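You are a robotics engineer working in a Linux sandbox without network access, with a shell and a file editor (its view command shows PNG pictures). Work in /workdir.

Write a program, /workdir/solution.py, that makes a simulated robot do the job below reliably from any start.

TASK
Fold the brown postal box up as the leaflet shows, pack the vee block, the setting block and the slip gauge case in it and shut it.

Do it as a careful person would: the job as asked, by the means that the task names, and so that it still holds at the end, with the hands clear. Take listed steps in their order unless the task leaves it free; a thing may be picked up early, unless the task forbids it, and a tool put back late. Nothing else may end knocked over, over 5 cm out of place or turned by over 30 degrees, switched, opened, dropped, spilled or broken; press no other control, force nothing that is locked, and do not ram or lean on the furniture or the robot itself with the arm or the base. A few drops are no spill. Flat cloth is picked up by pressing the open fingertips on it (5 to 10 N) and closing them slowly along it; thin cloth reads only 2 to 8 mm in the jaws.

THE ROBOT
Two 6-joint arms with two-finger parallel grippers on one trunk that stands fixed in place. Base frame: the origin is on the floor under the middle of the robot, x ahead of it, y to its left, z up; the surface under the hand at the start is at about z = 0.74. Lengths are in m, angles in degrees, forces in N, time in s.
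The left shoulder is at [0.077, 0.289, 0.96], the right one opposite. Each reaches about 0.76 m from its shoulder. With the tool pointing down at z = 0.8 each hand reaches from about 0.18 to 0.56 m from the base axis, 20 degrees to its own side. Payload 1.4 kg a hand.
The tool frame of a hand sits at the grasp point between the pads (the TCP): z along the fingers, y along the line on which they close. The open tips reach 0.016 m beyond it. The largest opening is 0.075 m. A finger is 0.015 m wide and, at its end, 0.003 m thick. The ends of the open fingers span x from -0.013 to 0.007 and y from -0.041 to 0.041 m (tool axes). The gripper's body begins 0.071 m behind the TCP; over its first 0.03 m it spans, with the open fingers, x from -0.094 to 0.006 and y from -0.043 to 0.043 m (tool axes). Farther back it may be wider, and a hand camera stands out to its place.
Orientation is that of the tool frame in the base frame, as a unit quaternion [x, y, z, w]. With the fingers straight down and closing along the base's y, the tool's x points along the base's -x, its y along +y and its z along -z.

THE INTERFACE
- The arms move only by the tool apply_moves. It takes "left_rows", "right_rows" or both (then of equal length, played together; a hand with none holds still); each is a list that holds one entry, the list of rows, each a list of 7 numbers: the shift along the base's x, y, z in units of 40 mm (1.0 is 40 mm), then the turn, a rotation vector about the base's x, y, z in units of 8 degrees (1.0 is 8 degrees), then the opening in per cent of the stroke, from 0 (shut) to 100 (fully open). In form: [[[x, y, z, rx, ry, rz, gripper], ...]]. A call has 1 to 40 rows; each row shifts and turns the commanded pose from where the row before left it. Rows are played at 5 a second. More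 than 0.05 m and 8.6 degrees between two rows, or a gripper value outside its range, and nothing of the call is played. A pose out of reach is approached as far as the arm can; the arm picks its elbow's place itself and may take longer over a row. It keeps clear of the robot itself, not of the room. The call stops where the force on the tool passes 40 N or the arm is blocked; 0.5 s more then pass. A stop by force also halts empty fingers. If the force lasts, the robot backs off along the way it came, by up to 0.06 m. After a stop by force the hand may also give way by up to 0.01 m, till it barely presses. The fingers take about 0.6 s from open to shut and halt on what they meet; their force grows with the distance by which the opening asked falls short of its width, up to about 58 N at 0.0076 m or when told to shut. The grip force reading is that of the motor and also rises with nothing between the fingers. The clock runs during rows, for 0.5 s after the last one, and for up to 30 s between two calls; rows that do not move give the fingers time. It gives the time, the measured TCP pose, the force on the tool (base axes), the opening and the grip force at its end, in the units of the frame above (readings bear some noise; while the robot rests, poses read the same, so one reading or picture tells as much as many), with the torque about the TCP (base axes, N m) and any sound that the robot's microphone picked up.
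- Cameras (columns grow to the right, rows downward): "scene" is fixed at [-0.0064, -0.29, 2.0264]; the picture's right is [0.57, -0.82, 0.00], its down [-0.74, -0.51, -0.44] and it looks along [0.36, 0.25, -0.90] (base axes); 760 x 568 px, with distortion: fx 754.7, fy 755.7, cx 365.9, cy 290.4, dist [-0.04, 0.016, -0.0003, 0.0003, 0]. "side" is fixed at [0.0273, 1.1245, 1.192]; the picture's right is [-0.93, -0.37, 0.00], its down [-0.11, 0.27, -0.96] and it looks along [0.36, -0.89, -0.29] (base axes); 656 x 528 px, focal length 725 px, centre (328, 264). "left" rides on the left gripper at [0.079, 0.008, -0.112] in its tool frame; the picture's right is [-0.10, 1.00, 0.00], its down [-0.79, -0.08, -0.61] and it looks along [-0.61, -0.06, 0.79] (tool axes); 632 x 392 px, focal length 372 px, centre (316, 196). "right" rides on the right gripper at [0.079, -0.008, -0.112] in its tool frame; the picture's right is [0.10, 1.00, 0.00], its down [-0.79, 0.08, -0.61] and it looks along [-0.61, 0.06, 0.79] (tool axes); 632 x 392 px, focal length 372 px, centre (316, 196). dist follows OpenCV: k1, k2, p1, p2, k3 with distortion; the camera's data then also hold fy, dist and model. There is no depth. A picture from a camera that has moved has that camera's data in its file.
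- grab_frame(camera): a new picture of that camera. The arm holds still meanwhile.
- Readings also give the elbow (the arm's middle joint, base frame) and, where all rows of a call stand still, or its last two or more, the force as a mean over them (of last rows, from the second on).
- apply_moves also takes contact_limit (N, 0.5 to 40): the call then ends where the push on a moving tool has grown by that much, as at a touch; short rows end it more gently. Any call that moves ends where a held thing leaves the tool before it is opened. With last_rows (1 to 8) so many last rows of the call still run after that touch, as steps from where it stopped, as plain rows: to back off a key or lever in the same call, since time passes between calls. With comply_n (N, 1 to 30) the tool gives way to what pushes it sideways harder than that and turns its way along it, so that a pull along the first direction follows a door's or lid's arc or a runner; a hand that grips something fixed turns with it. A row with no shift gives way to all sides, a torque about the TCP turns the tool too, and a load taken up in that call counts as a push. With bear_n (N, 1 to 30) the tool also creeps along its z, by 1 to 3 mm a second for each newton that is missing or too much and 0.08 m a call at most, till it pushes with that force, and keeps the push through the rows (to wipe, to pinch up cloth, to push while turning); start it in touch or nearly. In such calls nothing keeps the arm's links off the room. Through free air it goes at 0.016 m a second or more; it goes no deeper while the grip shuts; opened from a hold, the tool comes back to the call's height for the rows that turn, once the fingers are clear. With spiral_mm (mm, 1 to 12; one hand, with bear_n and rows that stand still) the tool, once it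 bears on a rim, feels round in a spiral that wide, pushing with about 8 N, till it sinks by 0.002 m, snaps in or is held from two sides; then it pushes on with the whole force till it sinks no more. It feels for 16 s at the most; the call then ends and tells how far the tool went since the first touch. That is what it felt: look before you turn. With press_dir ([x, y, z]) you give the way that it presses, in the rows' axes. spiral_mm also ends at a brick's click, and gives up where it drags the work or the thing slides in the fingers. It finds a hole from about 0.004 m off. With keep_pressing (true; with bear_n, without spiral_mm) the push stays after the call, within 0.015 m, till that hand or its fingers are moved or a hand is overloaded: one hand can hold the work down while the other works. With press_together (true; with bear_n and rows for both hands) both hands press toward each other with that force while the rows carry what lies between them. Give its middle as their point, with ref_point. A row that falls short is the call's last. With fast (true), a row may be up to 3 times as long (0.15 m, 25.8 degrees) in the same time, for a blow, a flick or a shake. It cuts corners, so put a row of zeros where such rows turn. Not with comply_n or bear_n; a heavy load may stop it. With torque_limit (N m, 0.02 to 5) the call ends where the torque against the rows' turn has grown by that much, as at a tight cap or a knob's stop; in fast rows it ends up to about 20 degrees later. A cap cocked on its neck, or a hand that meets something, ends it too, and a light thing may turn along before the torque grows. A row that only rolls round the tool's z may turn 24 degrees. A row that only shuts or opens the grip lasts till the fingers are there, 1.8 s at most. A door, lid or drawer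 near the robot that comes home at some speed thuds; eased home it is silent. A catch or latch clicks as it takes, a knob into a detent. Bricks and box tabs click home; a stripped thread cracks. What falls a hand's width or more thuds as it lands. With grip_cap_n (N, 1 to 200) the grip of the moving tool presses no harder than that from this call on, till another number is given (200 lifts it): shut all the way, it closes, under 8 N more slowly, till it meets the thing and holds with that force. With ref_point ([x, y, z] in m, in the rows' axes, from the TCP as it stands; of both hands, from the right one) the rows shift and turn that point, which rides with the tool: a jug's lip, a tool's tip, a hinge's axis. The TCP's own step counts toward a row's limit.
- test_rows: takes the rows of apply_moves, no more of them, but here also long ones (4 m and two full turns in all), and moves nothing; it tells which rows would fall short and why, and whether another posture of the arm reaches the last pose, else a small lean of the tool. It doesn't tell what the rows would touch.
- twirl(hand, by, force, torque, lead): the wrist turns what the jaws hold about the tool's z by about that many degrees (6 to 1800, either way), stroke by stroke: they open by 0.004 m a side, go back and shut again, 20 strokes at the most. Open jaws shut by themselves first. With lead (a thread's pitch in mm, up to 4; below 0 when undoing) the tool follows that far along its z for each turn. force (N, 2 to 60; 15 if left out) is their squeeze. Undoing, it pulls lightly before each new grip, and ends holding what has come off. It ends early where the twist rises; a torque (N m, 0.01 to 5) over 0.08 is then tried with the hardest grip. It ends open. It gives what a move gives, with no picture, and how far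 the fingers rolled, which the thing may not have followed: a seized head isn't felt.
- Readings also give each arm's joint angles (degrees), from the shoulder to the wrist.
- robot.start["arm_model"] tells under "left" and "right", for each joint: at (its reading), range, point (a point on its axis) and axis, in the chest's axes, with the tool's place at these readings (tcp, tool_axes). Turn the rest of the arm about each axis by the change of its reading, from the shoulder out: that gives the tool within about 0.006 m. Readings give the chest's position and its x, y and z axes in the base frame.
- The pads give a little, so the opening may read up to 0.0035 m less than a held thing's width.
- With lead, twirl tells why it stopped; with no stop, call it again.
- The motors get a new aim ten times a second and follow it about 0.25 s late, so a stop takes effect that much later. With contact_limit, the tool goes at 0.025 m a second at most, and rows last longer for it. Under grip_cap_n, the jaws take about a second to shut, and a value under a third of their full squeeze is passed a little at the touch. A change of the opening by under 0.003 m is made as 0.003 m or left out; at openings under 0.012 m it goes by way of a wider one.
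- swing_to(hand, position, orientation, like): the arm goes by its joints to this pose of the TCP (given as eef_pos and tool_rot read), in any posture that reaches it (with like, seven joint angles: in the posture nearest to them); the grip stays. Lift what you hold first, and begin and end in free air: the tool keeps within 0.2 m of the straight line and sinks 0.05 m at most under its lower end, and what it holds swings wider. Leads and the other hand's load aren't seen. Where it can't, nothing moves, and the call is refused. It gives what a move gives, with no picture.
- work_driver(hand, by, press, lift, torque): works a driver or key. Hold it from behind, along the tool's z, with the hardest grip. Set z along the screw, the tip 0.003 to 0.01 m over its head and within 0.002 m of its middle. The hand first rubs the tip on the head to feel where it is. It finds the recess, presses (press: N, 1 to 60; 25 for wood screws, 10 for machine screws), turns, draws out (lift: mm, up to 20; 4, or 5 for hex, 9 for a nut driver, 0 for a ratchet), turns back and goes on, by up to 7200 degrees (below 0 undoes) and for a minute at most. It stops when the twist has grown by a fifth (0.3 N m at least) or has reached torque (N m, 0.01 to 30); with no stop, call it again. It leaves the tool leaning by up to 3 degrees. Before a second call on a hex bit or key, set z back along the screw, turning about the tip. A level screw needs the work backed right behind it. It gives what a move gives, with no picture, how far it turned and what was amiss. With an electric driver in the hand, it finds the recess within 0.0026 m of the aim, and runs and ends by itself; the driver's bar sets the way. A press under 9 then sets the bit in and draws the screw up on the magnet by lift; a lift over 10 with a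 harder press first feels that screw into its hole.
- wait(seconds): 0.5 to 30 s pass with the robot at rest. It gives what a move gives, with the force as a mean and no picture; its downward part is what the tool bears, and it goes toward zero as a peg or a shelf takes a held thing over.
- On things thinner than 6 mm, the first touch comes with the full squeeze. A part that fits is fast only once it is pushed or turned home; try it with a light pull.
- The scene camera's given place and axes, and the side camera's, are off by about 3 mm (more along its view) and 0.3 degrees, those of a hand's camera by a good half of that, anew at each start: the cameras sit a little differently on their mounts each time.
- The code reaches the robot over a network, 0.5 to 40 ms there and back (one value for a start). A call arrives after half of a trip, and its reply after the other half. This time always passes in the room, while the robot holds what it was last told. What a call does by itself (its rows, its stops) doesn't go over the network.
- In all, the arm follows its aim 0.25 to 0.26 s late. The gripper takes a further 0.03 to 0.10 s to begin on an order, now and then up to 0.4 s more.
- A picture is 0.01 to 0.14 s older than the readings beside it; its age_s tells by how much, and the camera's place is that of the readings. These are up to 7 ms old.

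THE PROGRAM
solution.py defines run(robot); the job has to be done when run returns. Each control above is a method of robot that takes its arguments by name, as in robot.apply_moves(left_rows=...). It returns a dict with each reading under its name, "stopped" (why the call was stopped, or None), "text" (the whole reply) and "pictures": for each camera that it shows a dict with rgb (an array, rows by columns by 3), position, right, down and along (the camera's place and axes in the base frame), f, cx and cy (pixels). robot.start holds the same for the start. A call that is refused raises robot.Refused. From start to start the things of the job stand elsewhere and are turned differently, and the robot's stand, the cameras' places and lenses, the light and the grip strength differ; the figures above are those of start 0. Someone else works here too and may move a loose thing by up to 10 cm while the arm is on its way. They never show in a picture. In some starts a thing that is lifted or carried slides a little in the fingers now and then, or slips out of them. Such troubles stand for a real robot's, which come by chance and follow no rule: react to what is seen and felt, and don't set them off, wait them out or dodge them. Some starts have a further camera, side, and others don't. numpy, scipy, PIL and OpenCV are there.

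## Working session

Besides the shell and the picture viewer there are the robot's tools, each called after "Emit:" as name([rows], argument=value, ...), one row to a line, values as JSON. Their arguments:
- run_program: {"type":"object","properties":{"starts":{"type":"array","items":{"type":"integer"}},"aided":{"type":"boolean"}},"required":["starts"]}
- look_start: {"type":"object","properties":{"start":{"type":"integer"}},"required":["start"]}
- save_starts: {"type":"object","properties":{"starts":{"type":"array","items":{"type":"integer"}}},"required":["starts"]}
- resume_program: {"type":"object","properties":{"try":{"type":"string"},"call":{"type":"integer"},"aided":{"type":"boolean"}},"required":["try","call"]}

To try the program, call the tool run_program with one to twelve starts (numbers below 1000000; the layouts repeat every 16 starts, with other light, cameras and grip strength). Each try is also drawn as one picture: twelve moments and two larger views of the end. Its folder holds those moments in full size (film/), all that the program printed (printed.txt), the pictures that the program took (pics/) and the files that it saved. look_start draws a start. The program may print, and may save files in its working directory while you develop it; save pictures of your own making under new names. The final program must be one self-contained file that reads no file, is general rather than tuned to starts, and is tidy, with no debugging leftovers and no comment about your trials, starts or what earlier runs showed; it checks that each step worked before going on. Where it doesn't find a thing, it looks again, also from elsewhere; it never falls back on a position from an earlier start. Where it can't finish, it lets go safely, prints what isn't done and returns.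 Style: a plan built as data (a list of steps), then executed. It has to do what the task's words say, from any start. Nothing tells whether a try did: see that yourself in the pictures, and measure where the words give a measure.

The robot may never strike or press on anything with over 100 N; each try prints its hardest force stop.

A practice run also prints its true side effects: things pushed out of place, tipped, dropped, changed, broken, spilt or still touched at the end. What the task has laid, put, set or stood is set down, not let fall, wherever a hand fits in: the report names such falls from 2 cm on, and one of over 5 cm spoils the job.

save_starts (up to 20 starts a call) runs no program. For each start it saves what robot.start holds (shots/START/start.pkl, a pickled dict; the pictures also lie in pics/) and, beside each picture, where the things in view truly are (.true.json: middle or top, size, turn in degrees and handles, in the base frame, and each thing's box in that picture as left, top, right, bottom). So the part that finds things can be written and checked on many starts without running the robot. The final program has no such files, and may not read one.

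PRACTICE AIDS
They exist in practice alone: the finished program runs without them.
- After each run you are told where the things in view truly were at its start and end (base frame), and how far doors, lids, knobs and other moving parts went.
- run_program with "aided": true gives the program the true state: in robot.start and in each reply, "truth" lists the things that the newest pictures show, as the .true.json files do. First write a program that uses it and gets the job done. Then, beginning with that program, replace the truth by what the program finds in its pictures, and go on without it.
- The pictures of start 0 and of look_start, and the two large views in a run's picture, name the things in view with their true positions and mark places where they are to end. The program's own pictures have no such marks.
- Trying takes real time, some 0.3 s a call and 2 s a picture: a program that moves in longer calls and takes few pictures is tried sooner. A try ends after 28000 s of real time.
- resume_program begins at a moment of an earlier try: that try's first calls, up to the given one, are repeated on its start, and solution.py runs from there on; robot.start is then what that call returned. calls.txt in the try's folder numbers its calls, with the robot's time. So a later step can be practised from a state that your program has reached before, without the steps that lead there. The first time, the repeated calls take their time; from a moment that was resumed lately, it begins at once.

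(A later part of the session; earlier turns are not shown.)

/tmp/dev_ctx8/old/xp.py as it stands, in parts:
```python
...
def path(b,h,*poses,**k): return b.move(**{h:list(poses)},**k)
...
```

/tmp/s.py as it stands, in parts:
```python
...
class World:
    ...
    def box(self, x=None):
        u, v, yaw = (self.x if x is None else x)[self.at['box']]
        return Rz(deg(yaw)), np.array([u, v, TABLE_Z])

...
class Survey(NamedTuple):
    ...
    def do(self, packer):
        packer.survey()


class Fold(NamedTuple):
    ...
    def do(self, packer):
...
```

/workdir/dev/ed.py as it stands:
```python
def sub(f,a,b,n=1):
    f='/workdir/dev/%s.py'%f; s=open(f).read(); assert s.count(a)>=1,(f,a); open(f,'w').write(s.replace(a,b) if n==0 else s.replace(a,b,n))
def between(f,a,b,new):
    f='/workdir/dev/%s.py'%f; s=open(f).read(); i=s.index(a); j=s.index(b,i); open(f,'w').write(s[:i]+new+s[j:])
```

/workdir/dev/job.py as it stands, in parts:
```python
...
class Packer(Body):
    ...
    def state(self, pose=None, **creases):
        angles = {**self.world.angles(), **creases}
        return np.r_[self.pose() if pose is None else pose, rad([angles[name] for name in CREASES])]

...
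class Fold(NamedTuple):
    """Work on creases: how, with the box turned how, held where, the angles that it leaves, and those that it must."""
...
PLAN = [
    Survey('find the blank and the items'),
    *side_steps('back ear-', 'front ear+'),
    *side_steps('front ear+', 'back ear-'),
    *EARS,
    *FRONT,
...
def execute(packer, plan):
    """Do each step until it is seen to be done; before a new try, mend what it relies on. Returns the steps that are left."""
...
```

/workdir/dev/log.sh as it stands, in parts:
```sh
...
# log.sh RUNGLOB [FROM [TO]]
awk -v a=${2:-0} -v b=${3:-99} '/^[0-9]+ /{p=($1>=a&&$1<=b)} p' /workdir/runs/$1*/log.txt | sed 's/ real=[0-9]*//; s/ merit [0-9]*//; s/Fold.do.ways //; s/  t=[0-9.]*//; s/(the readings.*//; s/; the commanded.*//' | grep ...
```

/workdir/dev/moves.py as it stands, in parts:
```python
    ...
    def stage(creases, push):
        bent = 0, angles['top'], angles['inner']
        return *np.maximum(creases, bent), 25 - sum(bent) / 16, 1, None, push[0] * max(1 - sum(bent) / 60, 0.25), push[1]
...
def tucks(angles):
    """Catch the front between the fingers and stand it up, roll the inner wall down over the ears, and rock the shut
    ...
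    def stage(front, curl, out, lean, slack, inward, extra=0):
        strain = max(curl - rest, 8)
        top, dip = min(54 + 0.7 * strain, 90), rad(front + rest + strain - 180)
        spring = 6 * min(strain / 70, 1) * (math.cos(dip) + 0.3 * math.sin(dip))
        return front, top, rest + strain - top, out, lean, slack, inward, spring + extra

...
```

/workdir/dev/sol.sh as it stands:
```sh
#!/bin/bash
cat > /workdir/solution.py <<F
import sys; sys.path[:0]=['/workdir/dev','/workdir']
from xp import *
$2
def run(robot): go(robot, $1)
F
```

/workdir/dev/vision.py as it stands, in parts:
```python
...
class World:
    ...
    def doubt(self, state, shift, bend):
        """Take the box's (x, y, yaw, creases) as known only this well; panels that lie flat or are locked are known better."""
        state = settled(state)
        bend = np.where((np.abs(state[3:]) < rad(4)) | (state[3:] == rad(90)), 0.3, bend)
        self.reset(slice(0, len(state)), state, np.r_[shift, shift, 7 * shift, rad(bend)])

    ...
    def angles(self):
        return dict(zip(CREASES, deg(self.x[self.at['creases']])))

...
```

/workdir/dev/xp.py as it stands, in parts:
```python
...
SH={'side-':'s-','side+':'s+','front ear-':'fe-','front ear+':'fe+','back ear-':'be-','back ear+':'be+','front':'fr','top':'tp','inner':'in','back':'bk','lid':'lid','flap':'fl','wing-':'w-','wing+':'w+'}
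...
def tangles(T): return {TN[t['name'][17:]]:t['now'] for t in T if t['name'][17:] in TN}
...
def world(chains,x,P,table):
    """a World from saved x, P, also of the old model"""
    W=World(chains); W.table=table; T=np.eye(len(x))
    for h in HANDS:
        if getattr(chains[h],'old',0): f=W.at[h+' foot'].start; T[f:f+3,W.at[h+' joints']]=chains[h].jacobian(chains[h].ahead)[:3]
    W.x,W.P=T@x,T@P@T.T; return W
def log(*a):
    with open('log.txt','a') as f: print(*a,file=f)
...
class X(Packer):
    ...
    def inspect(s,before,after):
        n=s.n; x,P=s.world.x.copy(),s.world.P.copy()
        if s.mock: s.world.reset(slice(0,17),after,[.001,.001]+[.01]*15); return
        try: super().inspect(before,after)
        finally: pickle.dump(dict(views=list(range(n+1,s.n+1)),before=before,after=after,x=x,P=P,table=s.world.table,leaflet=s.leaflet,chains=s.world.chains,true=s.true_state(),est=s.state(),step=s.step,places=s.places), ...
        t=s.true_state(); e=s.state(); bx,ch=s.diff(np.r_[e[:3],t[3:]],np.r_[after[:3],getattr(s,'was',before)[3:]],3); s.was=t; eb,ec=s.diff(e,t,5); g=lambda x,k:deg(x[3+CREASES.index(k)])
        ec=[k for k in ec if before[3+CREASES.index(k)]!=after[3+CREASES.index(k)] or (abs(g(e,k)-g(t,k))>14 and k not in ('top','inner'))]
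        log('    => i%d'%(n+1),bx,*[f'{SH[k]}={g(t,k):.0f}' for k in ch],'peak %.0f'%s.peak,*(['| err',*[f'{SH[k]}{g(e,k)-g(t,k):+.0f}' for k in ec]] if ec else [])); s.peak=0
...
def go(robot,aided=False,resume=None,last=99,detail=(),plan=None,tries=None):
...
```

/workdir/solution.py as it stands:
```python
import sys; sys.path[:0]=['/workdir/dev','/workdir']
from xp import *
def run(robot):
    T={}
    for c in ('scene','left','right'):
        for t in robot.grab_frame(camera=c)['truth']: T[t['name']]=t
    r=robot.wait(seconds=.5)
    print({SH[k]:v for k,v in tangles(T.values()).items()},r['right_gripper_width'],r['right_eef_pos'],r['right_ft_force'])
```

Emit:
resume_program(try="188_start20053", call=348, aided=true)

```text
start 20053: the program ran to its end; ended at 804 s after 4 calls; force stops 0; side effects: post box front is still touched; post box roll is still touched; post box inner is still touched; post box back is still touched; picture: runs/189_start20053/film.png
truly, at the start (base frame, m): brown postal box middle [0.327, 0.159, 0.741], turned 156.0 degrees; vee block middle [0.552, 0.074, 0.752], turned 115.0 degrees; brown postal box inside top [0.326, 0.157, 0.743], turned 156.0 degrees; setting block middle [0.387, -0.158, 0.75], turned -143.0 degrees; slip gauge case middle [0.68, 0.029, 0.751], turned -40.0 degrees; brown postal box lid flap middle [0.223, -0.076, 0.741], turned to 0.0 degrees (shut 90.0, open 0.0); brown postal box lid middle [0.255, -0.002, 0.741], turned to -0.0 degrees (shut 90.0, open 0.0); brown postal box left lid wing middle [0.338, -0.041, 0.741], turned to 0.0 degrees (shut 90.0, open 0.0); brown postal box right lid wing middle [0.171, 0.033, 0.741], turned to 0.0 degrees (shut 90.0, open 0.0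); brown postal box back wall middle [0.29, 0.076, 0.741], turned to -0.0 degrees (shut 90.0, open 0.0); brown postal box left back ear middle [0.382, 0.036, 0.741], turned to 0.0 degrees (shut 90.0, open 0.0); brown postal box right side middle [0.235, 0.2, 0.741], turned to 0.0 degrees (shut 90.0, open 0.0); brown postal box front wall middle [0.364, 0.242, 0.741], turned to -0.0 degrees (shut 90.0, open 0.0); brown postal box right front ear middle [0.272, 0.284, 0.741], turned to 0.0 degrees (shut 90.0, open 0.0); brown postal box wall top middle [0.373, 0.262, 0.741], turned to -0.0 degrees (shut 90.0, open 0.0); brown postal box left side middle [0.419, 0.118, 0.741], turned to 0.0 degrees (shut 90.0, open 0.0)
truly, at the end (base frame, m): brown postal box middle [0.403, 0.104, 0.741], turned 23.0 degrees; vee block middle [0.521, -0.188, 0.752], turned 103.0 degrees; brown postal box inside top [0.402, 0.106, 0.743], turned 23.0 degrees; setting block middle [0.387, -0.158, 0.75], turned -143.0 degrees; slip gauge case middle [0.68, 0.029, 0.751], turned -40.0 degrees; brown postal box inner wall middle [0.427, 0.048, 0.78], turned to 91.9 degrees (shut 90.0, open 0.0); brown postal box back wall middle [0.367, 0.188, 0.741], turned to -0.0 degrees (shut 90.0, open 0.0); brown postal box wall top middle [0.435, 0.031, 0.782], turned to 27.0 degrees (shut 90.0, open 0.0); brown postal box front wall middle [0.433, 0.034, 0.76], turned to 76.3 degrees (shut 90.0, open 0.0); brown postal box left front ear middle [0.377, 0.019, 0.76], turned to 89.0 degrees (shut 90.0, open 0.0); brown postal box left back ear middle [0.321, 0.145, 0.76], turned to 87.1 degrees (shut 90.0, open 0.0); brown postal box right back ear middle [0.43, 0.192, 0.759], turned to 84.9 degrees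 (shut 90.0, open 0.0); brown postal box right front ear middle [0.481, 0.076, 0.759], turned to 119.7 degrees (shut 90.0, open 0.0); brown postal box lid middle [0.334, 0.266, 0.742], turned to 0.1 degrees (shut 90.0, open 0.0); brown postal box left side middle [0.329, 0.073, 0.761], turned to 91.8 degrees (shut 90.0, open 0.0); brown postal box right side middle [0.477, 0.136, 0.761], turned to 92.6 degrees (shut 90.0, open 0.0)
truly, parts that move: brown postal box lid flap turns from 90 (shut) to 0 (open) degrees: 0 at the start, 0 to 0 on the way, 0 at the end; brown postal box lid turns from 90 (shut) to 0 (open) degrees: -0 at the start, -0.1 to 0.2 on the way, 0.1 at the end; brown postal box left lid wing turns from 90 (shut) to 0 (open) degrees: 0 at the start, 0 to 0.1 on the way, 0.1 at the end; brown postal box right lid wing turns from 90 (shut) to 0 (open) degrees: 0 at the start, 0 to 0 on the way, 0 at the end; brown postal box back wall turns from 90 (shut) to 0 (open) degrees: -0 at the start, -0.1 to 0.3 on the way, -0 at the end; brown postal box left back ear turns from 90 (shut) to 0 (open) degrees: 0 at the start, -51.2 to 87.3 on the way, 87.1 at the end; brown postal box right side turns from 90 (shut) to 0 (open) degrees: 0 at the start, -0.1 to 152.2 on the way, 92.6 at the end; brown postal box front wall turns from 90 (shut) to 0 (open) degrees: -0 at the start, -0 to 90.7 on the way, 76.3 at the end
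{'in': 91.9, 'bk': -0.0, 'tp': 26.8, 'fr': 76.6, 'fe-': 89.0, 'be-': 87.1, 'be+': 84.9, 'lid': 0.1, 's-': 91.8, 's+': 92.6, 'w-': 0.1, 'fe+': 120.4} 0.0369 [0.4205, 0.0406, 0.7733] [-7.3, -5.9, 8.3]
```

```bash
cd /workdir; dev/sol.sh "last=18"
```

```text
(no output)
```

Emit:
run_program(starts=[20053,20036], aided=true)

```text
start 20053: the program ran to its end; ended at 764 s after 334 calls; force stops 0; side effects: none; picture: runs/190_start20053/film.png
truly, at the start (base frame, m): brown postal box middle [0.327, 0.159, 0.741], turned 156.0 degrees; vee block middle [0.552, 0.074, 0.752], turned 115.0 degrees; brown postal box inside top [0.326, 0.157, 0.743], turned 156.0 degrees; setting block middle [0.387, -0.158, 0.75], turned -143.0 degrees; slip gauge case middle [0.68, 0.029, 0.751], turned -40.0 degrees; brown postal box lid flap middle [0.223, -0.076, 0.741], turned to 0.0 degrees (shut 90.0, open 0.0); brown postal box lid middle [0.255, -0.002, 0.741], turned to -0.0 degrees (shut 90.0, open 0.0); brown postal box left lid wing middle [0.338, -0.041, 0.741], turned to 0.0 degrees (shut 90.0, open 0.0); brown postal box right lid wing middle [0.171, 0.033, 0.741], turned to 0.0 degrees (shut 90.0, open 0.0); brown postal box back wall middle [0.29, 0.076, 0.741], turned to -0.0 degrees (shut 90.0, open 0.0); brown postal box left back ear middle [0.382, 0.036, 0.741], turned to 0.0 degrees (shut 90.0, open 0.0); brown postal box right side middle [0.235, 0.2, 0.741], turned to 0.0 degrees (shut 90.0, open 0.0); brown postal box front wall middle [0.364, 0.242, 0.741], turned to -0.0 degrees (shut 90.0, open 0.0); brown postal box right front ear middle [0.272, 0.284, 0.741], turned to 0.0 degrees (shut 90.0, open 0.0); brown postal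 box wall top middle [0.373, 0.262, 0.741], turned to -0.0 degrees (shut 90.0, open 0.0); brown postal box left side middle [0.419, 0.118, 0.741], turned to 0.0 degrees (shut 90.0, open 0.0)
truly, at the end (base frame, m): brown postal box middle [0.406, 0.107, 0.742], turned 24.0 degrees; vee block middle [0.521, -0.188, 0.752], turned 103.0 degrees; brown postal box inside top [0.406, 0.109, 0.743], turned 24.0 degrees; setting block middle [0.387, -0.158, 0.75], turned -143.0 degrees; slip gauge case middle [0.68, 0.029, 0.751], turned -40.0 degrees; brown postal box lid flap middle [0.303, 0.343, 0.742], turned to 0.0 degrees (shut 90.0, open 0.0); brown postal box lid middle [0.335, 0.269, 0.742], turned to 0.1 degrees (shut 90.0, open 0.0); brown postal box right lid wing middle [0.418, 0.308, 0.742], turned to 0.0 degrees (shut 90.0, open 0.0); brown postal box left lid wing middle [0.251, 0.234, 0.742], turned to 0.1 degrees (shut 90.0, open 0.0); box leaflet middle [0.566, 0.438, 0.873], turned -69.0 degrees; brown postal box back wall middle [0.37, 0.19, 0.742], turned to -0.0 degrees (shut 90.0, open 0.0); brown postal box right back ear middle [0.432, 0.196, 0.76], turned to 84.5 degrees (shut 90.0, open 0.0); brown postal box left back ear middle [0.324, 0.148, 0.76], turned to 85.1 degrees (shut 90.0, open 0.0); brown postal box right side middle [0.48, 0.14, 0.761], turned to 91.7 degrees (shut 90.0, open 0.0); brown postal box left side middle [0.332, 0.075, 0.761], turned to 91.9 degrees (shut 90.0, open 0.0); brown postal box left front ear middle [0.381, 0.022, 0.76], turned to 89.5 degrees (shut 90.0, open 0.0)
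truly, parts that move: brown postal box lid flap turns from 90 (shut) to 0 (open) degrees: 0 at the start, 0 to 0 on the way, 0 at the end; brown postal box lid turns from 90 (shut) to 0 (open) degrees: -0 at the start, -0.1 to 0.2 on the way, 0.1 at the end; brown postal box left lid wing turns from 90 (shut) to 0 (open) degrees: 0 at the start, 0 to 0.1 on the way, 0.1 at the end; brown postal box right lid wing turns from 90 (shut) to 0 (open) degrees: 0 at the start, 0 to 0 on the way, 0 at the end; brown postal box back wall turns from 90 (shut) to 0 (open) degrees: -0 at the start, -0.2 to 6.7 on the way, -0 at the end; brown postal box left back ear turns from 90 (shut) to 0 (open) degrees: 0 at the start, -43.9 to 85.2 on the way, 85.1 at the end; brown postal box right side turns from 90 (shut) to 0 (open) degrees: 0 at the start, -0.1 to 147.1 on the way, 91.7 at the end; brown postal box front wall turns from 90 (shut) to 0 (open) degrees: -0 at the start, -0 to 90.7 on the way, 89.3 at the end
left: []

start 20036: the program ran to its end; ended at 682 s after 287 calls; force stops 0; side effects: none; picture: runs/190_start20036/film.png
truly, at the start (base frame, m): brown postal box middle [0.377, 0.148, 0.741], turned -55.0 degrees; vee block middle [0.652, -0.135, 0.752], turned -51.0 degrees; brown postal box inside top [0.378, 0.149, 0.743], turned -55.0 degrees; setting block middle [0.594, -0.062, 0.75], turned -152.0 degrees; slip gauge case middle [0.717, -0.023, 0.751], turned 67.0 degrees; brown postal box left side middle [0.319, 0.23, 0.741], turned to 0.0 degrees (shut 90.0, open 0.0); brown postal box left back ear middle [0.393, 0.282, 0.741], turned to 0.0 degrees (shut 90.0, open 0.0); brown postal box back wall middle [0.451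, 0.2, 0.741], turned to -0.0 degrees (shut 90.0, open 0.0); brown postal box left front ear middle [0.244, 0.177, 0.741], turned to 0.0 degrees (shut 90.0, open 0.0); brown postal box front wall middle [0.303, 0.096, 0.741], turned to -0.0 degrees (shut 90.0, open 0.0); brown postal box left lid wing middle [0.471, 0.326, 0.741], turned to 0.0 degrees (shut 90.0, open 0.0); brown postal box lid middle [0.521, 0.25, 0.741], turned to 0.0 degrees (shut 90.0, open 0.0); brown postal box wall top middle [0.284, 0.083, 0.741], turned to 0.0 degrees (shut 90.0, open 0.0); brown postal box right side middle [0.435, 0.066, 0.741], turned to 0.0 degrees (shut 90.0, open 0.0); brown postal box right back ear middle [0.508, 0.118, 0.741], turned to 0.0 degrees (shut 90.0, open 0.0); brown postal box inner wall middle [0.266, 0.07, 0.741], turned to 0.0 degrees (shut 90.0, open 0.0)
truly, at the end (base frame, m): brown postal box middle [0.408, 0.104, 0.742], turned 24.0 degrees; vee block middle [0.652, -0.135, 0.752], turned -51.0 degrees; brown postal box inside top [0.407, 0.106, 0.743], turned 24.0 degrees; setting block middle [0.594, -0.062, 0.75], turned -152.0 degrees; slip gauge case middle [0.717, -0.023, 0.751], turned 67.0 degrees; brown postal box lid flap middle [0.304, 0.34, 0.742], turned to 0.0 degrees (shut 90.0, open 0.0); brown postal box lid middle [0.337, 0.266, 0.742], turned to 0.1 degrees (shut 90.0, open 0.0); brown postal box right lid wing middle [0.419, 0.304, 0.742], turned to 0.0 degrees (shut 90.0, open 0.0); brown postal box left lid wing middle [0.253, 0.231, 0.742], turned to 0.0 degrees (shut 90.0, open 0.0); brown postal box back wall middle [0.371, 0.187, 0.742], turned to -0.0 degrees (shut 90.0, open 0.0); brown postal box right back ear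 middle [0.434, 0.193, 0.76], turned to 83.0 degrees (shut 90.0, open 0.0); brown postal box left back ear middle [0.325, 0.145, 0.76], turned to 84.2 degrees (shut 90.0, open 0.0); brown postal box right side middle [0.482, 0.137, 0.761], turned to 91.7 degrees (shut 90.0, open 0.0); brown postal box left side middle [0.334, 0.071, 0.761], turned to 90.7 degrees (shut 90.0, open 0.0); brown postal box left front ear middle [0.383, 0.018, 0.76], turned to 89.5 degrees (shut 90.0, open 0.0); brown postal box wall top middle [0.436, 0.041, 0.78], turned to 79.4 degrees (shut 90.0, open 0.0)
truly, parts that move: brown postal box left side turns from 90 (shut) to 0 (open) degrees: 0 at the start, 0 to 147.1 on the way, 90.7 at the end; brown postal box left back ear turns from 90 (shut) to 0 (open) degrees: 0 at the start, -31.4 to 84.3 on the way, 84.2 at the end; brown postal box back wall turns from 90 (shut) to 0 (open) degrees: -0 at the start, -0.2 to 8.9 on the way, -0 at the end; brown postal box left front ear turns from 90 (shut) to 0 (open) degrees: 0 at the start, -34.4 to 92.4 on the way, 89.5 at the end; brown postal box front wall turns from 90 (shut) to 0 (open) degrees: -0 at the start, -0 to 90.8 on the way, 89.3 at the end; brown postal box left lid wing turns from 90 (shut) to 0 (open) degrees: 0 at the start, 0 to 0 on the way, 0 at the end; brown postal box lid turns from 90 (shut) to 0 (open) degrees: 0 at the start, -0.1 to 0.2 on the way, 0.1 at the end; brown postal box wall top turns from 90 (shut) to 0 (open) degrees: 0 at the start, 0 to 97.8 on the way, 79.4 at the end
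left: []
```

```bash
cd /workdir && for s in 20053 20036; do echo "== $s"; awk '/^11 /,0' runs/190_start$s/log.txt | sed 's/ real=.*//; s/Fold.do.ways //; s/ merit [0-9]*//' | cut -c1-120 | tr -s ' ' | awk '/^[0-9L]/{printf "\n"} {printf "%s",$0}'; echo; done
```

```text
== 20053

11 turn the front ear- in t=498.0 call=221 move_box.by_grip left room 33 #21 (362,96,1) => i87 box(3,-3,-1) peak 5 right room 9 #8 (404,108,23) => i91 box(1,0,0) fe-=83 peak 16
12 turn the front ear+ in t=549.8 call=242 left room 21 #5 (405,108,24) => i95 box(1,1,0) s+=72 fe+=85 peak 17
13 bend the front up t=582.7 call=254 right room 16 #18 (405,109,24) => i99 box(2,-2,-0) fr=20 peak 5
14 raise the front t=603.6 call=262 right room 16 #74 (408,109,24) => i103 box(1,-1,-0) fr=45 peak 25
16 square the side+ up t=636.7 call=276 left room 27 #24 (409,108,24) => i107 box(-2,0,0) s+=75 peak 8
16 square the side+ up t=651.5 call=284 left room 33 #18 (408,107,24) => i111 box(-1,0,-1) s+=91 peak 7
17 bend its top over t=666.2 call=292 right room 17 #4 (406,107,23) => i115 box(1,0,0) fr=50 tp=55 in=26 peak 22
18 roll the inner wall over t=705.9 call=307 right room 19 #0 (407,107,23) TEXT stopped in row 7 (right hand): the held thing left the tool; the commanded pose is now the measured one TEXT heard: click, click TEXT stopped in row 7 (right hand): the held thing left the tool; the commanded pose is now the measured one => i119 box(3,0,1) fr=89 tp=79 in=99 peak 23 | err tp+11 in-9
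LEFT [] t=763
== 20036

11 turn the front ear- in t=444.4 call=190 move_box.by_grip left room 33 #21 (399,136,-22) => i75 box(2,-2,-1) peak 6 right room 10 #8 (403,109,23) => i79 box(0,-1,0) fe-=82 peak 16
12 turn the front ear+ in t=496.8 call=211 left room 20 #5 (403,108,24) => i83 box(0,0,-0) fe+=85 peak 18
13 bend the front up t=528.8 call=223 right room 21 #18 (403,109,24) => i87 box(3,-3,-0) fr=20 peak 9
14 raise the front t=549.8 call=231 right room 16 #74 (407,107,23) => i91 box(1,0,0) s-=86 fr=45 peak 23
17 bend its top over t=584.3 call=245 right room 17 #4 (408,108,23) sight v94 corr (3,2,0) => i95 box(1,-1,0) s-=90 fe-=86 fr=51 tp=55 in=26 peak 21
18 roll the inner wall over t=624.0 call=260 right room 19 #0 (409,107,24) TEXT stopped in row 32 (right hand): the held thing left the tool; the commanded pose is now the measured one TEXT stopped in row 7 (right hand): the held thing left the tool; the commanded pose is now the measured one => i99 box(2,0,1) fe-=90 fr=89 tp=79 in=99 peak 25 | err tp+11 in-9
LEFT [] t=682
```

```bash
cd /workdir; cat > dev/jam.py <<'E'
from xp import *
def wake(robot,**how):
    b=go(robot,resume=('190_start20053',18),last=0,**how)
    b.world.doubt(b.state(),.006,5); b.inspect(b.state(front=45,top=30,inner=20,**{'front ear+':86,'front ear-':86}),b.state(front=55,top=55,inner=60,**{'front ear+':110,'front ear-':110}))
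    log('true',{SH[k]:round(v) for k,v in tangles(b.truth).items() if abs(v)>3}); log('est ',{SH[k]:round(v) for k,v in b.world.angles().items() if abs(v)>3})
    return b
E
cat > solution.py <<'E'
import sys; sys.path[:0]=['/workdir/dev','/workdir']
from jam import *
def run(robot):
    b=wake(robot,detail=('roll the',)); execute(b,[PLAN[18]._replace(tries=1)]); b.detail=(); execute(b,[PLAN[18]._replace(tries=8)])
E
```

```text
(no output)
```

Emit:
resume_program(try="188_start20053", call=357, aided=true)

```text
start 20053: the program ran to its end; ended at 1095 s after 127 calls; force stops 0; side effects: none; picture: runs/191_start20053/film.png
truly, at the start (base frame, m): brown postal box middle [0.327, 0.159, 0.741], turned 156.0 degrees; vee block middle [0.552, 0.074, 0.752], turned 115.0 degrees; brown postal box inside top [0.326, 0.157, 0.743], turned 156.0 degrees; setting block middle [0.387, -0.158, 0.75], turned -143.0 degrees; slip gauge case middle [0.68, 0.029, 0.751], turned -40.0 degrees; brown postal box lid flap middle [0.223, -0.076, 0.741], turned to 0.0 degrees (shut 90.0, open 0.0); brown postal box lid middle [0.255, -0.002, 0.741], turned to -0.0 degrees (shut 90.0, open 0.0); brown postal box left lid wing middle [0.338, -0.041, 0.741], turned to 0.0 degrees (shut 90.0, open 0.0); brown postal box right lid wing middle [0.171, 0.033, 0.741], turned to 0.0 degrees (shut 90.0, open 0.0); brown postal box back wall middle [0.29, 0.076, 0.741], turned to -0.0 degrees (shut 90.0, open 0.0); brown postal box left back ear middle [0.382, 0.036, 0.741], turned to 0.0 degrees (shut 90.0, open 0.0); brown postal box right side middle [0.235, 0.2, 0.741], turned to 0.0 degrees (shut 90.0, open 0.0); brown postal box front wall middle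 [0.364, 0.242, 0.741], turned to -0.0 degrees (shut 90.0, open 0.0); brown postal box right front ear middle [0.272, 0.284, 0.741], turned to 0.0 degrees (shut 90.0, open 0.0); brown postal box wall top middle [0.373, 0.262, 0.741], turned to -0.0 degrees (shut 90.0, open 0.0); brown postal box left side middle [0.419, 0.118, 0.741], turned to 0.0 degrees (shut 90.0, open 0.0)
truly, at the end (base frame, m): brown postal box middle [0.401, 0.048, 0.741], turned 16.0 degrees; vee block middle [0.521, -0.188, 0.752], turned 103.0 degrees; brown postal box inside top [0.401, 0.05, 0.743], turned 16.0 degrees; setting block middle [0.387, -0.158, 0.75], turned -143.0 degrees; slip gauge case middle [0.68, 0.029, 0.751], turned -40.0 degrees; brown postal box lid flap middle [0.331, 0.296, 0.742], turned to 0.0 degrees (shut 90.0, open 0.0); brown postal box lid middle [0.353, 0.218, 0.742], turned to 0.0 degrees (shut 90.0, open 0.0); box leaflet middle [0.566, 0.438, 0.873], turned -69.0 degrees; brown postal box right lid wing middle [0.44, 0.245, 0.742], turned to 0.0 degrees (shut 90.0, open 0.0); brown postal box left lid wing middle [0.265, 0.195, 0.742], turned to 0.1 degrees (shut 90.0, open 0.0); brown postal box back wall middle [0.377, 0.136, 0.741], turned to -0.0 degrees (shut 90.0, open 0.0); brown postal box right back ear middle [0.439, 0.132, 0.76], turned to 84.8 degrees (shut 90.0, open 0.0); brown postal box left back ear middle [0.326, 0.099, 0.76], turned to 87.1 degrees (shut 90.0, open 0.0); brown postal box wall top middle [0.42, -0.018, 0.78], turned to 75.4 degrees (shut 90.0, open 0.0); brown postal box front wall middle [0.421, -0.021, 0.761], turned to 89.5 degrees (shut 90.0, open 0.0); brown postal box inner wall middle [0.419, -0.014, 0.762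], turned to 103.1 degrees (shut 90.0, open 0.0)
truly, parts that move: brown postal box lid flap turns from 90 (shut) to 0 (open) degrees: 0 at the start, 0 to 0 on the way, 0 at the end; brown postal box lid turns from 90 (shut) to 0 (open) degrees: -0 at the start, -0 to 0.1 on the way, 0 at the end; brown postal box left lid wing turns from 90 (shut) to 0 (open) degrees: 0 at the start, 0 to 0.1 on the way, 0.1 at the end; brown postal box right lid wing turns from 90 (shut) to 0 (open) degrees: 0 at the start, 0 to 0 on the way, 0 at the end; brown postal box back wall turns from 90 (shut) to 0 (open) degrees: -0 at the start, -0 to 7.5 on the way, -0 at the end; brown postal box left back ear turns from 90 (shut) to 0 (open) degrees: 0 at the start, 0 to 87.1 on the way, 87.1 at the end; brown postal box right side turns from 90 (shut) to 0 (open) degrees: 0 at the start, 0 to 92.6 on the way, 91.5 at the end; brown postal box front wall turns from 90 (shut) to 0 (open) degrees: -0 at the start, -0 to 90.7 on the way, 89.5 at the end
left: []
```

```bash
cd /workdir && sed 's/ real=.*//; s/Fold.do.ways //; s/ merit [0-9]*//; s/ a([^)]*)//; s/ box([^)]*)//' runs/191_start20053/log.txt | grep -v "held thing" | cut -c1-130 | tr -s ' '
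```

```text
LEFT [] t=821
 => i118 peak 4 | err fe-+8 fe++11 tp-8 in+26
true {'be-': 87, 's+': 91, 'fr': 50, 'fe+': 87, 'tp': 55, 's-': 92, 'in': 26, 'fe-': 88, 'be+': 85}
est {'fr': 52, 'tp': 47, 'in': 52, 's+': 91, 's-': 92, 'fe+': 97, 'fe-': 96, 'be+': 83, 'be-': 81}
18 roll the inner wall over t=824.7 call=314
 right room 19 #0 (406,106,23)
 (0,88,7) l d(-6,2,-2) F(1,0,1) g0/3 s-=92 s+=91 fe-=88 fe+=88 be-=87 be+=85 fr=50 tp=55 in=51
 (0,88,3) l d(-4,5,-4) F(0,-1,-15) g0/3 R(1,1,20) 
 sight v121 corr (4,0,-1)
 (-16,-124,83) r d(-2,-1,-4) F(0,0,1) g52/0 fr=52 tp=44
 (0,-102,54) r d(-2,0,-3) F(0,-1,1) g52/0 
 (0,-84,35) r d(-2,-1,-1) F(0,0,-0) g52/0 tp=58
 (0,-77,28) r d(-2,-2,-2) F(0,1,-2) g48/0 fe+=92 fr=56 tp=65 in=59
 (0,-71,33) r d(-5,5,-4) F(-1,0,-0) g37/11 fe+=88 tp=56 in=69
 (0,-66,32) r d(-5,3,-1) F(0,2,-2) g35/11 fe-=95 fe+=102 fr=63 tp=42 in=84 bk=2
 (0,-61,30) r d(-5,4,-1) F(1,2,-2) g36/14 fe-=89 fe+=112 fr=74 tp=35 in=87
 (0,-61,26) r d(-5,5,1) F(1,-1,-4) g36/14 fe+=115 fr=79 tp=26 in=93
 (0,-62,19) r d(-5,4,3) F(2,-2,-6) g36/16 bk=-0
 (0,-64,16) r d(-5,5,4) F(2,-2,-7) g36/17 fr=81 tp=24 in=95
 (0,-69,9) r d(-4,9,11) F(3,-2,-7) g37/18 tp=22 in=98
 (0,-69,9) r d(-4,8,10) F(3,-1,-7) g37/18 
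roll the inner wall over: the inner wall did not come down
 (-4,-60,19) r d(0,2,2) F(0,0,-1) g50/1 fe+=89 fr=71 tp=36 in=54
 (-16,-58,72) r d(-3,1,-3) F(0,0,1) g50/0 fr=52
 (-1,94,-1) l d(1,-9,7) F(0,1,-2) g14/0 
 (-1,105,52) l d(0,-4,2) F(0,1,-0) g14/0 
 => i122 tp=37 in=54 peak 21 | err fe++5 tp-21 in+23
18 roll the inner wall over t=869.0 call=341
 right room 19 #0 (406,106,23)
roll the inner wall over: the inner wall did not come down
 => i126 peak 22 | err fe-+7 tp-19 in+20
18 roll the inner wall over t=907.7 call=357
 right room 19 #0 (407,107,24)
roll the inner wall over: the inner wall did not come down
 => i130 peak 22 | err fr+6 tp-39 in+33
18 roll the inner wall over t=946.3 call=373
 move_box.by_grip left room 30 #99 (406,108,23)
 sight v134 corr (3,1,-1)
 => i135 peak 4
 right room 16 #6 (404,49,15)
roll the inner wall over: the inner wall did not come down
 => i139 peak 22 | err fr+6 tp-39 in+39
18 roll the inner wall over t=1003.5 call=398
 right room 16 #6 (403,50,16)
roll the inner wall over: the inner wall did not come down
 => i143 peak 21 | err tp-22 in+17
18 roll the inner wall over t=1039.7 call=412
 right room 16 #7 (402,50,15)
 => i147 fr=90 tp=75 in=103 peak 22 | err tp+15 in-13
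```

```bash
cd /workdir; cd dev && python3 - <<'E'
from ed import sub
sub('moves',"def tucks(angles):","def tucks(lever, angles):")
sub('moves',"stage(first, 180 - first, 27, 1, 16, 0.5), stage(first, 180 - first, 27, 1, 1, 2), stage(77, 118, 22, 0.7, 0, 3),","stage(first, 180 - first, lever, 1, 16, 0.5), stage(first, 180 - first, lever, 1, 1, 2), stage(77, 118, min(lever, 22), 0.7, 0, 3),")
sub('job',"'roll the inner wall over', tucks,","'roll the inner wall over', partial(tucks, 27),")
E
cd .. && cat > solution.py <<'E'
import sys; sys.path[:0]=['/workdir/dev','/workdir']
from jam import *
def run(robot):
    b=wake(robot,detail=('roll the',)); execute(b,[PLAN[18]._replace(tries=1,ways=partial(tucks,20))])
E
cat > dev/tl.sh <<'E'
#!/bin/bash
sed 's/ real=.*//; s/Fold.do.ways //; s/ merit [0-9]*//; s/ a([^)]*)//; s/ box([^)]*)//' /workdir/runs/$1_*/log.txt | grep -v "held thing\|^true\|^est\|) l d" | cut -c1-130 | tr -s ' '
E
chmod +x dev/tl.sh
```

```text
(no output)
```

Emit:
resume_program(try="188_start20053", call=357, aided=true)

```text
start 20053: the program ran to its end; ended at 895 s after 52 calls; force stops 0; side effects: none; picture: runs/192_start20053/film.png
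truly, at the start (base frame, m): brown postal box middle [0.327, 0.159, 0.741], turned 156.0 degrees; vee block middle [0.552, 0.074, 0.752], turned 115.0 degrees; brown postal box inside top [0.326, 0.157, 0.743], turned 156.0 degrees; setting block middle [0.387, -0.158, 0.75], turned -143.0 degrees; slip gauge case middle [0.68, 0.029, 0.751], turned -40.0 degrees; brown postal box lid flap middle [0.223, -0.076, 0.741], turned to 0.0 degrees (shut 90.0, open 0.0); brown postal box lid middle [0.255, -0.002, 0.741], turned to -0.0 degrees (shut 90.0, open 0.0); brown postal box left lid wing middle [0.338, -0.041, 0.741], turned to 0.0 degrees (shut 90.0, open 0.0); brown postal box right lid wing middle [0.171, 0.033, 0.741], turned to 0.0 degrees (shut 90.0, open 0.0); brown postal box back wall middle [0.29, 0.076, 0.741], turned to -0.0 degrees (shut 90.0, open 0.0); brown postal box left back ear middle [0.382, 0.036, 0.741], turned to 0.0 degrees (shut 90.0, open 0.0); brown postal box right side middle [0.235, 0.2, 0.741], turned to 0.0 degrees (shut 90.0, open 0.0); brown postal box front wall middle [0.364, 0.242, 0.741], turned to -0.0 degrees (shut 90.0, open 0.0); brown postal box right front ear middle [0.272, 0.284, 0.741], turned to 0.0 degrees (shut 90.0, open 0.0); brown postal box wall top middle [0.373, 0.262, 0.741], turned to -0.0 degrees (shut 90.0, open 0.0); brown postal box left side middle [0.419, 0.118, 0.741], turned to 0.0 degrees (shut 90.0, open 0.0)
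truly, at the end (base frame, m): brown postal box middle [0.404, 0.106, 0.742], turned 24.0 degrees; vee block middle [0.521, -0.188, 0.752], turned 103.0 degrees; brown postal box inside top [0.403, 0.108, 0.743], turned 24.0 degrees; setting block middle [0.387, -0.158, 0.75], turned -143.0 degrees; slip gauge case middle [0.68, 0.029, 0.751], turned -40.0 degrees; brown postal box lid flap middle [0.3, 0.341, 0.742], turned to 0.0 degrees (shut 90.0, open 0.0); brown postal box lid middle [0.333, 0.267, 0.742], turned to 0.1 degrees (shut 90.0, open 0.0); brown postal box right lid wing middle [0.415, 0.306, 0.742], turned to 0.0 degrees (shut 90.0, open 0.0); brown postal box left lid wing middle [0.249, 0.233, 0.742], turned to 0.1 degrees (shut 90.0, open 0.0); box leaflet middle [0.566, 0.438, 0.873], turned -69.0 degrees; brown postal box back wall middle [0.367, 0.189, 0.742], turned to -0.0 degrees (shut 90.0, open 0.0); brown postal box right back ear middle [0.43, 0.194, 0.76], turned to 84.9 degrees (shut 90.0, open 0.0); brown postal box left back ear middle [0.322, 0.146, 0.76], turned to 87.1 degrees (shut 90.0, open 0.0); brown postal box right side middle [0.478, 0.139, 0.761], turned to 91.7 degrees (shut 90.0, open 0.0); brown postal box left side middle [0.33, 0.073, 0.761], turned to 92.0 degrees (shut 90.0, open 0.0); brown postal box wall top middle [0.432, 0.043, 0.78], turned to 78.6 degrees (shut 90.0, open 0.0)
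truly, parts that move: brown postal box lid flap turns from 90 (shut) to 0 (open) degrees: 0 at the start, 0 to 0 on the way, 0 at the end; brown postal box lid turns from 90 (shut) to 0 (open) degrees: -0 at the start, -0 to 0.1 on the way, 0.1 at the end; brown postal box left lid wing turns from 90 (shut) to 0 (open) degrees: 0 at the start, 0 to 0.1 on the way, 0.1 at the end; brown postal box right lid wing turns from 90 (shut) to 0 (open) degrees: 0 at the start, 0 to 0 on the way, 0 at the end; brown postal box back wall turns from 90 (shut) to 0 (open) degrees: -0 at the start, -0 to 7.8 on the way, -0 at the end; brown postal box left back ear turns from 90 (shut) to 0 (open) degrees: 0 at the start, 0 to 87.1 on the way, 87.1 at the end; brown postal box right side turns from 90 (shut) to 0 (open) degrees: 0 at the start, 0 to 92.5 on the way, 91.7 at the end; brown postal box front wall turns from 90 (shut) to 0 (open) degrees: -0 at the start, -0 to 90.8 on the way, 89.3 at the end
left: []
```

```bash
cd /workdir && dev/tl.sh 192
```

```text
LEFT [] t=821
 => i118 peak 4 | err fe-+8 fe++10 tp-8 in+26
18 roll the inner wall over t=824.7 call=314
 right room 19 #0 (407,106,23)
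 sight v121 corr (0,-3,-1)
 (-16,-131,78) r d(2,2,-3) F(-1,-1,2) g52/0 fr=52 tp=44
 (0,-110,48) r d(-2,1,-3) F(0,0,1) g52/0 
 (0,-92,33) r d(-3,1,-1) F(0,0,0) g52/0 fr=56 tp=60 in=53
 (0,-81,30) r d(-2,-2,-2) F(0,1,-2) g43/0 fe+=92 tp=65 in=59
 (0,-75,35) r d(-3,4,-3) F(-1,0,-1) g30/7 fe+=88 fr=66 tp=58 in=66
 (0,-67,34) r d(-3,-1,-1) F(0,3,-2) g28/7 fe+=97 fr=74 tp=48 in=79
 (0,-61,31) r d(-3,-2,-2) F(0,0,0) g26/1 
 (0,-61,26) r d(-4,-1,-4) F(0,1,-2) g26/1 tp=75
 (0,-62,19) r d(-5,-2,-7) F(0,-1,-1) g26/0 tp=77 in=76
 (0,-64,16) r d(-8,-2,-12) F(-1,-1,-1) g25/4 in=81
 (0,-69,9) r d(-8,4,-3) F(1,-2,-2) g21/11 fe-=91 fe+=91 fr=91 in=84
 (0,-69,9) r d(-8,3,-3) F(1,-2,-2) g20/10 
 (0,-69,9) r d(-7,-2,-0) F(2,0,-3) g9/43 tp=70 in=110
 (0,-68,9) r d(-6,-4,-2) F(1,1,2) g9/40 tp=67 in=113
 (0,-68,9) r d(-7,-4,-4) F(1,0,0) g9/41 
 (0,-68,9) r d(-7,-4,-4) F(1,0,0) g9/40 
 (0,-71,9) r d(-9,1,7) F(4,-4,-15) g12/54 R(-10,-11,21) tp=77 in=104 bk=5
 (0,-71,9) r d(-7,1,13) F(5,-4,-10) g12/54 tp=75 in=106
 (0,-71,9) r d(-7,0,16) F(4,-2,-8) g14/7 bk=8
 (0,-68,9) r d(-6,-3,-3) F(0,0,0) g9/45 bk=-0
 (0,-68,9) r d(-6,-4,-3) F(0,0,0) g9/54 
 TEXT heard: click, click
 (0,-71,9) r d(-8,1,8) F(4,-4,-15) g12/54 R(-10,-11,20) tp=79 in=101 bk=6
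 (0,-71,9) r d(-7,2,13) F(5,-4,-10) g11/54 
 (0,-71,9) r d(-6,1,16) F(4,-2,-8) g14/5 bk=8
 (0,-68,9) r d(-5,-4,-3) F(0,0,0) g9/19 
 (0,-68,9) r d(1,1,1) F(0,0,-0) g30/0 
 (-24,-69,62) r d(1,1,0) F(0,0,0) g30/0 
 => i122 fr=89 tp=79 in=100 peak 26 | err tp+12 in-10
```

```bash
cd /workdir; cat > solution.py <<'E'
import sys; sys.path[:0]=['/workdir/dev','/workdir']
from jam import *
def run(robot):
    b=wake(robot); execute(b,[PLAN[18]._replace(tries=3,ways=partial(tucks,20))])
E
```

```text
(no output)
```

Emit:
resume_program(try="188_start20053", call=357, aided=true)

```text
start 20053: the program ran to its end; ended at 885 s after 34 calls; force stops 0; side effects: none; picture: runs/193_start20053/film.png
truly, at the start (base frame, m): brown postal box middle [0.327, 0.159, 0.741], turned 156.0 degrees; vee block middle [0.552, 0.074, 0.752], turned 115.0 degrees; brown postal box inside top [0.326, 0.157, 0.743], turned 156.0 degrees; setting block middle [0.387, -0.158, 0.75], turned -143.0 degrees; slip gauge case middle [0.68, 0.029, 0.751], turned -40.0 degrees; brown postal box lid flap middle [0.223, -0.076, 0.741], turned to 0.0 degrees (shut 90.0, open 0.0); brown postal box lid middle [0.255, -0.002, 0.741], turned to -0.0 degrees (shut 90.0, open 0.0); brown postal box left lid wing middle [0.338, -0.041, 0.741], turned to 0.0 degrees (shut 90.0, open 0.0); brown postal box right lid wing middle [0.171, 0.033, 0.741], turned to 0.0 degrees (shut 90.0, open 0.0); brown postal box back wall middle [0.29, 0.076, 0.741], turned to -0.0 degrees (shut 90.0, open 0.0); brown postal box left back ear middle [0.382, 0.036, 0.741], turned to 0.0 degrees (shut 90.0, open 0.0); brown postal box right side middle [0.235, 0.2, 0.741], turned to 0.0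 degrees (shut 90.0, open 0.0); brown postal box front wall middle [0.364, 0.242, 0.741], turned to -0.0 degrees (shut 90.0, open 0.0); brown postal box right front ear middle [0.272, 0.284, 0.741], turned to 0.0 degrees (shut 90.0, open 0.0); brown postal box wall top middle [0.373, 0.262, 0.741], turned to -0.0 degrees (shut 90.0, open 0.0); brown postal box left side middle [0.419, 0.118, 0.741], turned to 0.0 degrees (shut 90.0, open 0.0)
truly, at the end (base frame, m): brown postal box middle [0.405, 0.106, 0.742], turned 24.0 degrees; vee block middle [0.521, -0.188, 0.752], turned 103.0 degrees; brown postal box inside top [0.404, 0.107, 0.743], turned 24.0 degrees; setting block middle [0.387, -0.158, 0.75], turned -143.0 degrees; slip gauge case middle [0.68, 0.029, 0.751], turned -40.0 degrees; brown postal box lid flap middle [0.3, 0.341, 0.742], turned to 0.0 degrees (shut 90.0, open 0.0); brown postal box lid middle [0.333, 0.267, 0.742], turned to 0.1 degrees (shut 90.0, open 0.0); brown postal box right lid wing middle [0.415, 0.306, 0.742], turned to 0.0 degrees (shut 90.0, open 0.0); brown postal box left lid wing middle [0.249, 0.232, 0.742], turned to 0.1 degrees (shut 90.0, open 0.0); box leaflet middle [0.566, 0.438, 0.873], turned -69.0 degrees; brown postal box back wall middle [0.368, 0.189, 0.742], turned to -0.0 degrees (shut 90.0, open 0.0); brown postal box right back ear middle [0.43, 0.194, 0.76], turned to 84.9 degrees (shut 90.0, open 0.0); brown postal box left back ear middle [0.323, 0.145, 0.76], turned to 87.1 degrees (shut 90.0, open 0.0); brown postal box right side middle [0.479, 0.139, 0.761], turned to 91.7 degrees (shut 90.0, open 0.0); brown postal box left side middle [0.331, 0.073, 0.761], turned to 91.9 degrees (shut 90.0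, open 0.0); brown postal box wall top middle [0.433, 0.043, 0.78], turned to 78.7 degrees (shut 90.0, open 0.0)
truly, parts that move: brown postal box lid flap turns from 90 (shut) to 0 (open) degrees: 0 at the start, 0 to 0 on the way, 0 at the end; brown postal box lid turns from 90 (shut) to 0 (open) degrees: -0 at the start, -0 to 0.1 on the way, 0.1 at the end; brown postal box left lid wing turns from 90 (shut) to 0 (open) degrees: 0 at the start, 0 to 0.1 on the way, 0.1 at the end; brown postal box right lid wing turns from 90 (shut) to 0 (open) degrees: 0 at the start, 0 to 0 on the way, 0 at the end; brown postal box back wall turns from 90 (shut) to 0 (open) degrees: -0 at the start, -0 to 7 on the way, -0 at the end; brown postal box left back ear turns from 90 (shut) to 0 (open) degrees: 0 at the start, 0 to 87.1 on the way, 87.1 at the end; brown postal box right side turns from 90 (shut) to 0 (open) degrees: 0 at the start, 0 to 92.2 on the way, 91.7 at the end; brown postal box front wall turns from 90 (shut) to 0 (open) degrees: -0 at the start, -0 to 90.8 on the way, 89.3 at the end
left: []
```

```bash
cd /workdir && dev/tl.sh 193; cat > solution.py <<'E'
import sys; sys.path[:0]=['/workdir/dev','/workdir']
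from jam import *
def run(robot):
    b=wake(robot); execute(b,[PLAN[18]._replace(tries=1)]); execute(b,[PLAN[18]._replace(tries=4,ways=partial(tucks,20))])
E
```

```text
LEFT [] t=821
 => i118 peak 4 | err fe-+9 fe++11 tp-7 in+25
18 roll the inner wall over t=824.7 call=314
 right room 19 #0 (406,106,23)
 TEXT heard: click, click
 => i122 fr=89 tp=79 in=100 peak 25 | err tp+12 in-10
```

Emit:
resume_program(try="188_start20053", call=357, aided=true)

```text
start 20053: the program ran to its end; ended at 882 s after 33 calls; force stops 0; side effects: none; picture: runs/194_start20053/film.png
truly, at the start (base frame, m): brown postal box middle [0.327, 0.159, 0.741], turned 156.0 degrees; vee block middle [0.552, 0.074, 0.752], turned 115.0 degrees; brown postal box inside top [0.326, 0.157, 0.743], turned 156.0 degrees; setting block middle [0.387, -0.158, 0.75], turned -143.0 degrees; slip gauge case middle [0.68, 0.029, 0.751], turned -40.0 degrees; brown postal box lid flap middle [0.223, -0.076, 0.741], turned to 0.0 degrees (shut 90.0, open 0.0); brown postal box lid middle [0.255, -0.002, 0.741], turned to -0.0 degrees (shut 90.0, open 0.0); brown postal box left lid wing middle [0.338, -0.041, 0.741], turned to 0.0 degrees (shut 90.0, open 0.0); brown postal box right lid wing middle [0.171, 0.033, 0.741], turned to 0.0 degrees (shut 90.0, open 0.0); brown postal box back wall middle [0.29, 0.076, 0.741], turned to -0.0 degrees (shut 90.0, open 0.0); brown postal box left back ear middle [0.382, 0.036, 0.741], turned to 0.0 degrees (shut 90.0, open 0.0); brown postal box right side middle [0.235, 0.2, 0.741], turned to 0.0 degrees (shut 90.0, open 0.0); brown postal box front wall middle [0.364, 0.242, 0.741], turned to -0.0 degrees (shut 90.0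, open 0.0); brown postal box right front ear middle [0.272, 0.284, 0.741], turned to 0.0 degrees (shut 90.0, open 0.0); brown postal box wall top middle [0.373, 0.262, 0.741], turned to -0.0 degrees (shut 90.0, open 0.0); brown postal box left side middle [0.419, 0.118, 0.741], turned to 0.0 degrees (shut 90.0, open 0.0)
truly, at the end (base frame, m): brown postal box middle [0.406, 0.106, 0.742], turned 24.0 degrees; vee block middle [0.521, -0.188, 0.752], turned 103.0 degrees; brown postal box inside top [0.405, 0.107, 0.743], turned 24.0 degrees; setting block middle [0.387, -0.158, 0.75], turned -143.0 degrees; slip gauge case middle [0.68, 0.029, 0.751], turned -40.0 degrees; brown postal box lid flap middle [0.301, 0.341, 0.742], turned to 0.0 degrees (shut 90.0, open 0.0); brown postal box lid middle [0.334, 0.267, 0.742], turned to 0.1 degrees (shut 90.0, open 0.0); brown postal box right lid wing middle [0.416, 0.306, 0.742], turned to 0.0 degrees (shut 90.0, open 0.0); brown postal box left lid wing middle [0.25, 0.232, 0.742], turned to 0.2 degrees (shut 90.0, open 0.0); box leaflet middle [0.566, 0.438, 0.873], turned -69.0 degrees; brown postal box back wall middle [0.369, 0.189, 0.742], turned to -0.0 degrees (shut 90.0, open 0.0); brown postal box right back ear middle [0.431, 0.194, 0.76], turned to 84.9 degrees (shut 90.0, open 0.0); brown postal box left back ear middle [0.324, 0.145, 0.76], turned to 87.1 degrees (shut 90.0, open 0.0); brown postal box right side middle [0.48, 0.139, 0.761], turned to 91.9 degrees (shut 90.0, open 0.0); brown postal box left side middle [0.332, 0.073, 0.761], turned to 92.0 degrees (shut 90.0, open 0.0); brown postal box wall top middle [0.434, 0.043, 0.78], turned to 79.0 degrees (shut 90.0, open 0.0)
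truly, parts that move: brown postal box lid flap turns from 90 (shut) to 0 (open) degrees: 0 at the start, 0 to 0 on the way, 0 at the end; brown postal box lid turns from 90 (shut) to 0 (open) degrees: -0 at the start, -0 to 0.2 on the way, 0.1 at the end; brown postal box left lid wing turns from 90 (shut) to 0 (open) degrees: 0 at the start, 0 to 0.2 on the way, 0.2 at the end; brown postal box right lid wing turns from 90 (shut) to 0 (open) degrees: 0 at the start, 0 to 0 on the way, 0 at the end; brown postal box back wall turns from 90 (shut) to 0 (open) degrees: -0 at the start, -0 to 6.4 on the way, -0 at the end; brown postal box left back ear turns from 90 (shut) to 0 (open) degrees: 0 at the start, 0 to 87.1 on the way, 87.1 at the end; brown postal box right side turns from 90 (shut) to 0 (open) degrees: 0 at the start, 0 to 91.9 on the way, 91.9 at the end; brown postal box front wall turns from 90 (shut) to 0 (open) degrees: -0 at the start, -0 to 90.7 on the way, 89.3 at the end
left: []
```

```bash
cd /workdir && dev/tl.sh 194
```

```text
LEFT [] t=821
 => i118 peak 4 | err fe-+8 fe++10 tp-8 in+26
18 roll the inner wall over t=824.7 call=314
 right room 19 #0 (407,106,23)
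 sight v121 corr (4,1,-1)
 TEXT heard: click, click
 => i122 fr=89 tp=79 in=100 peak 23 | err tp+11 in-9
```

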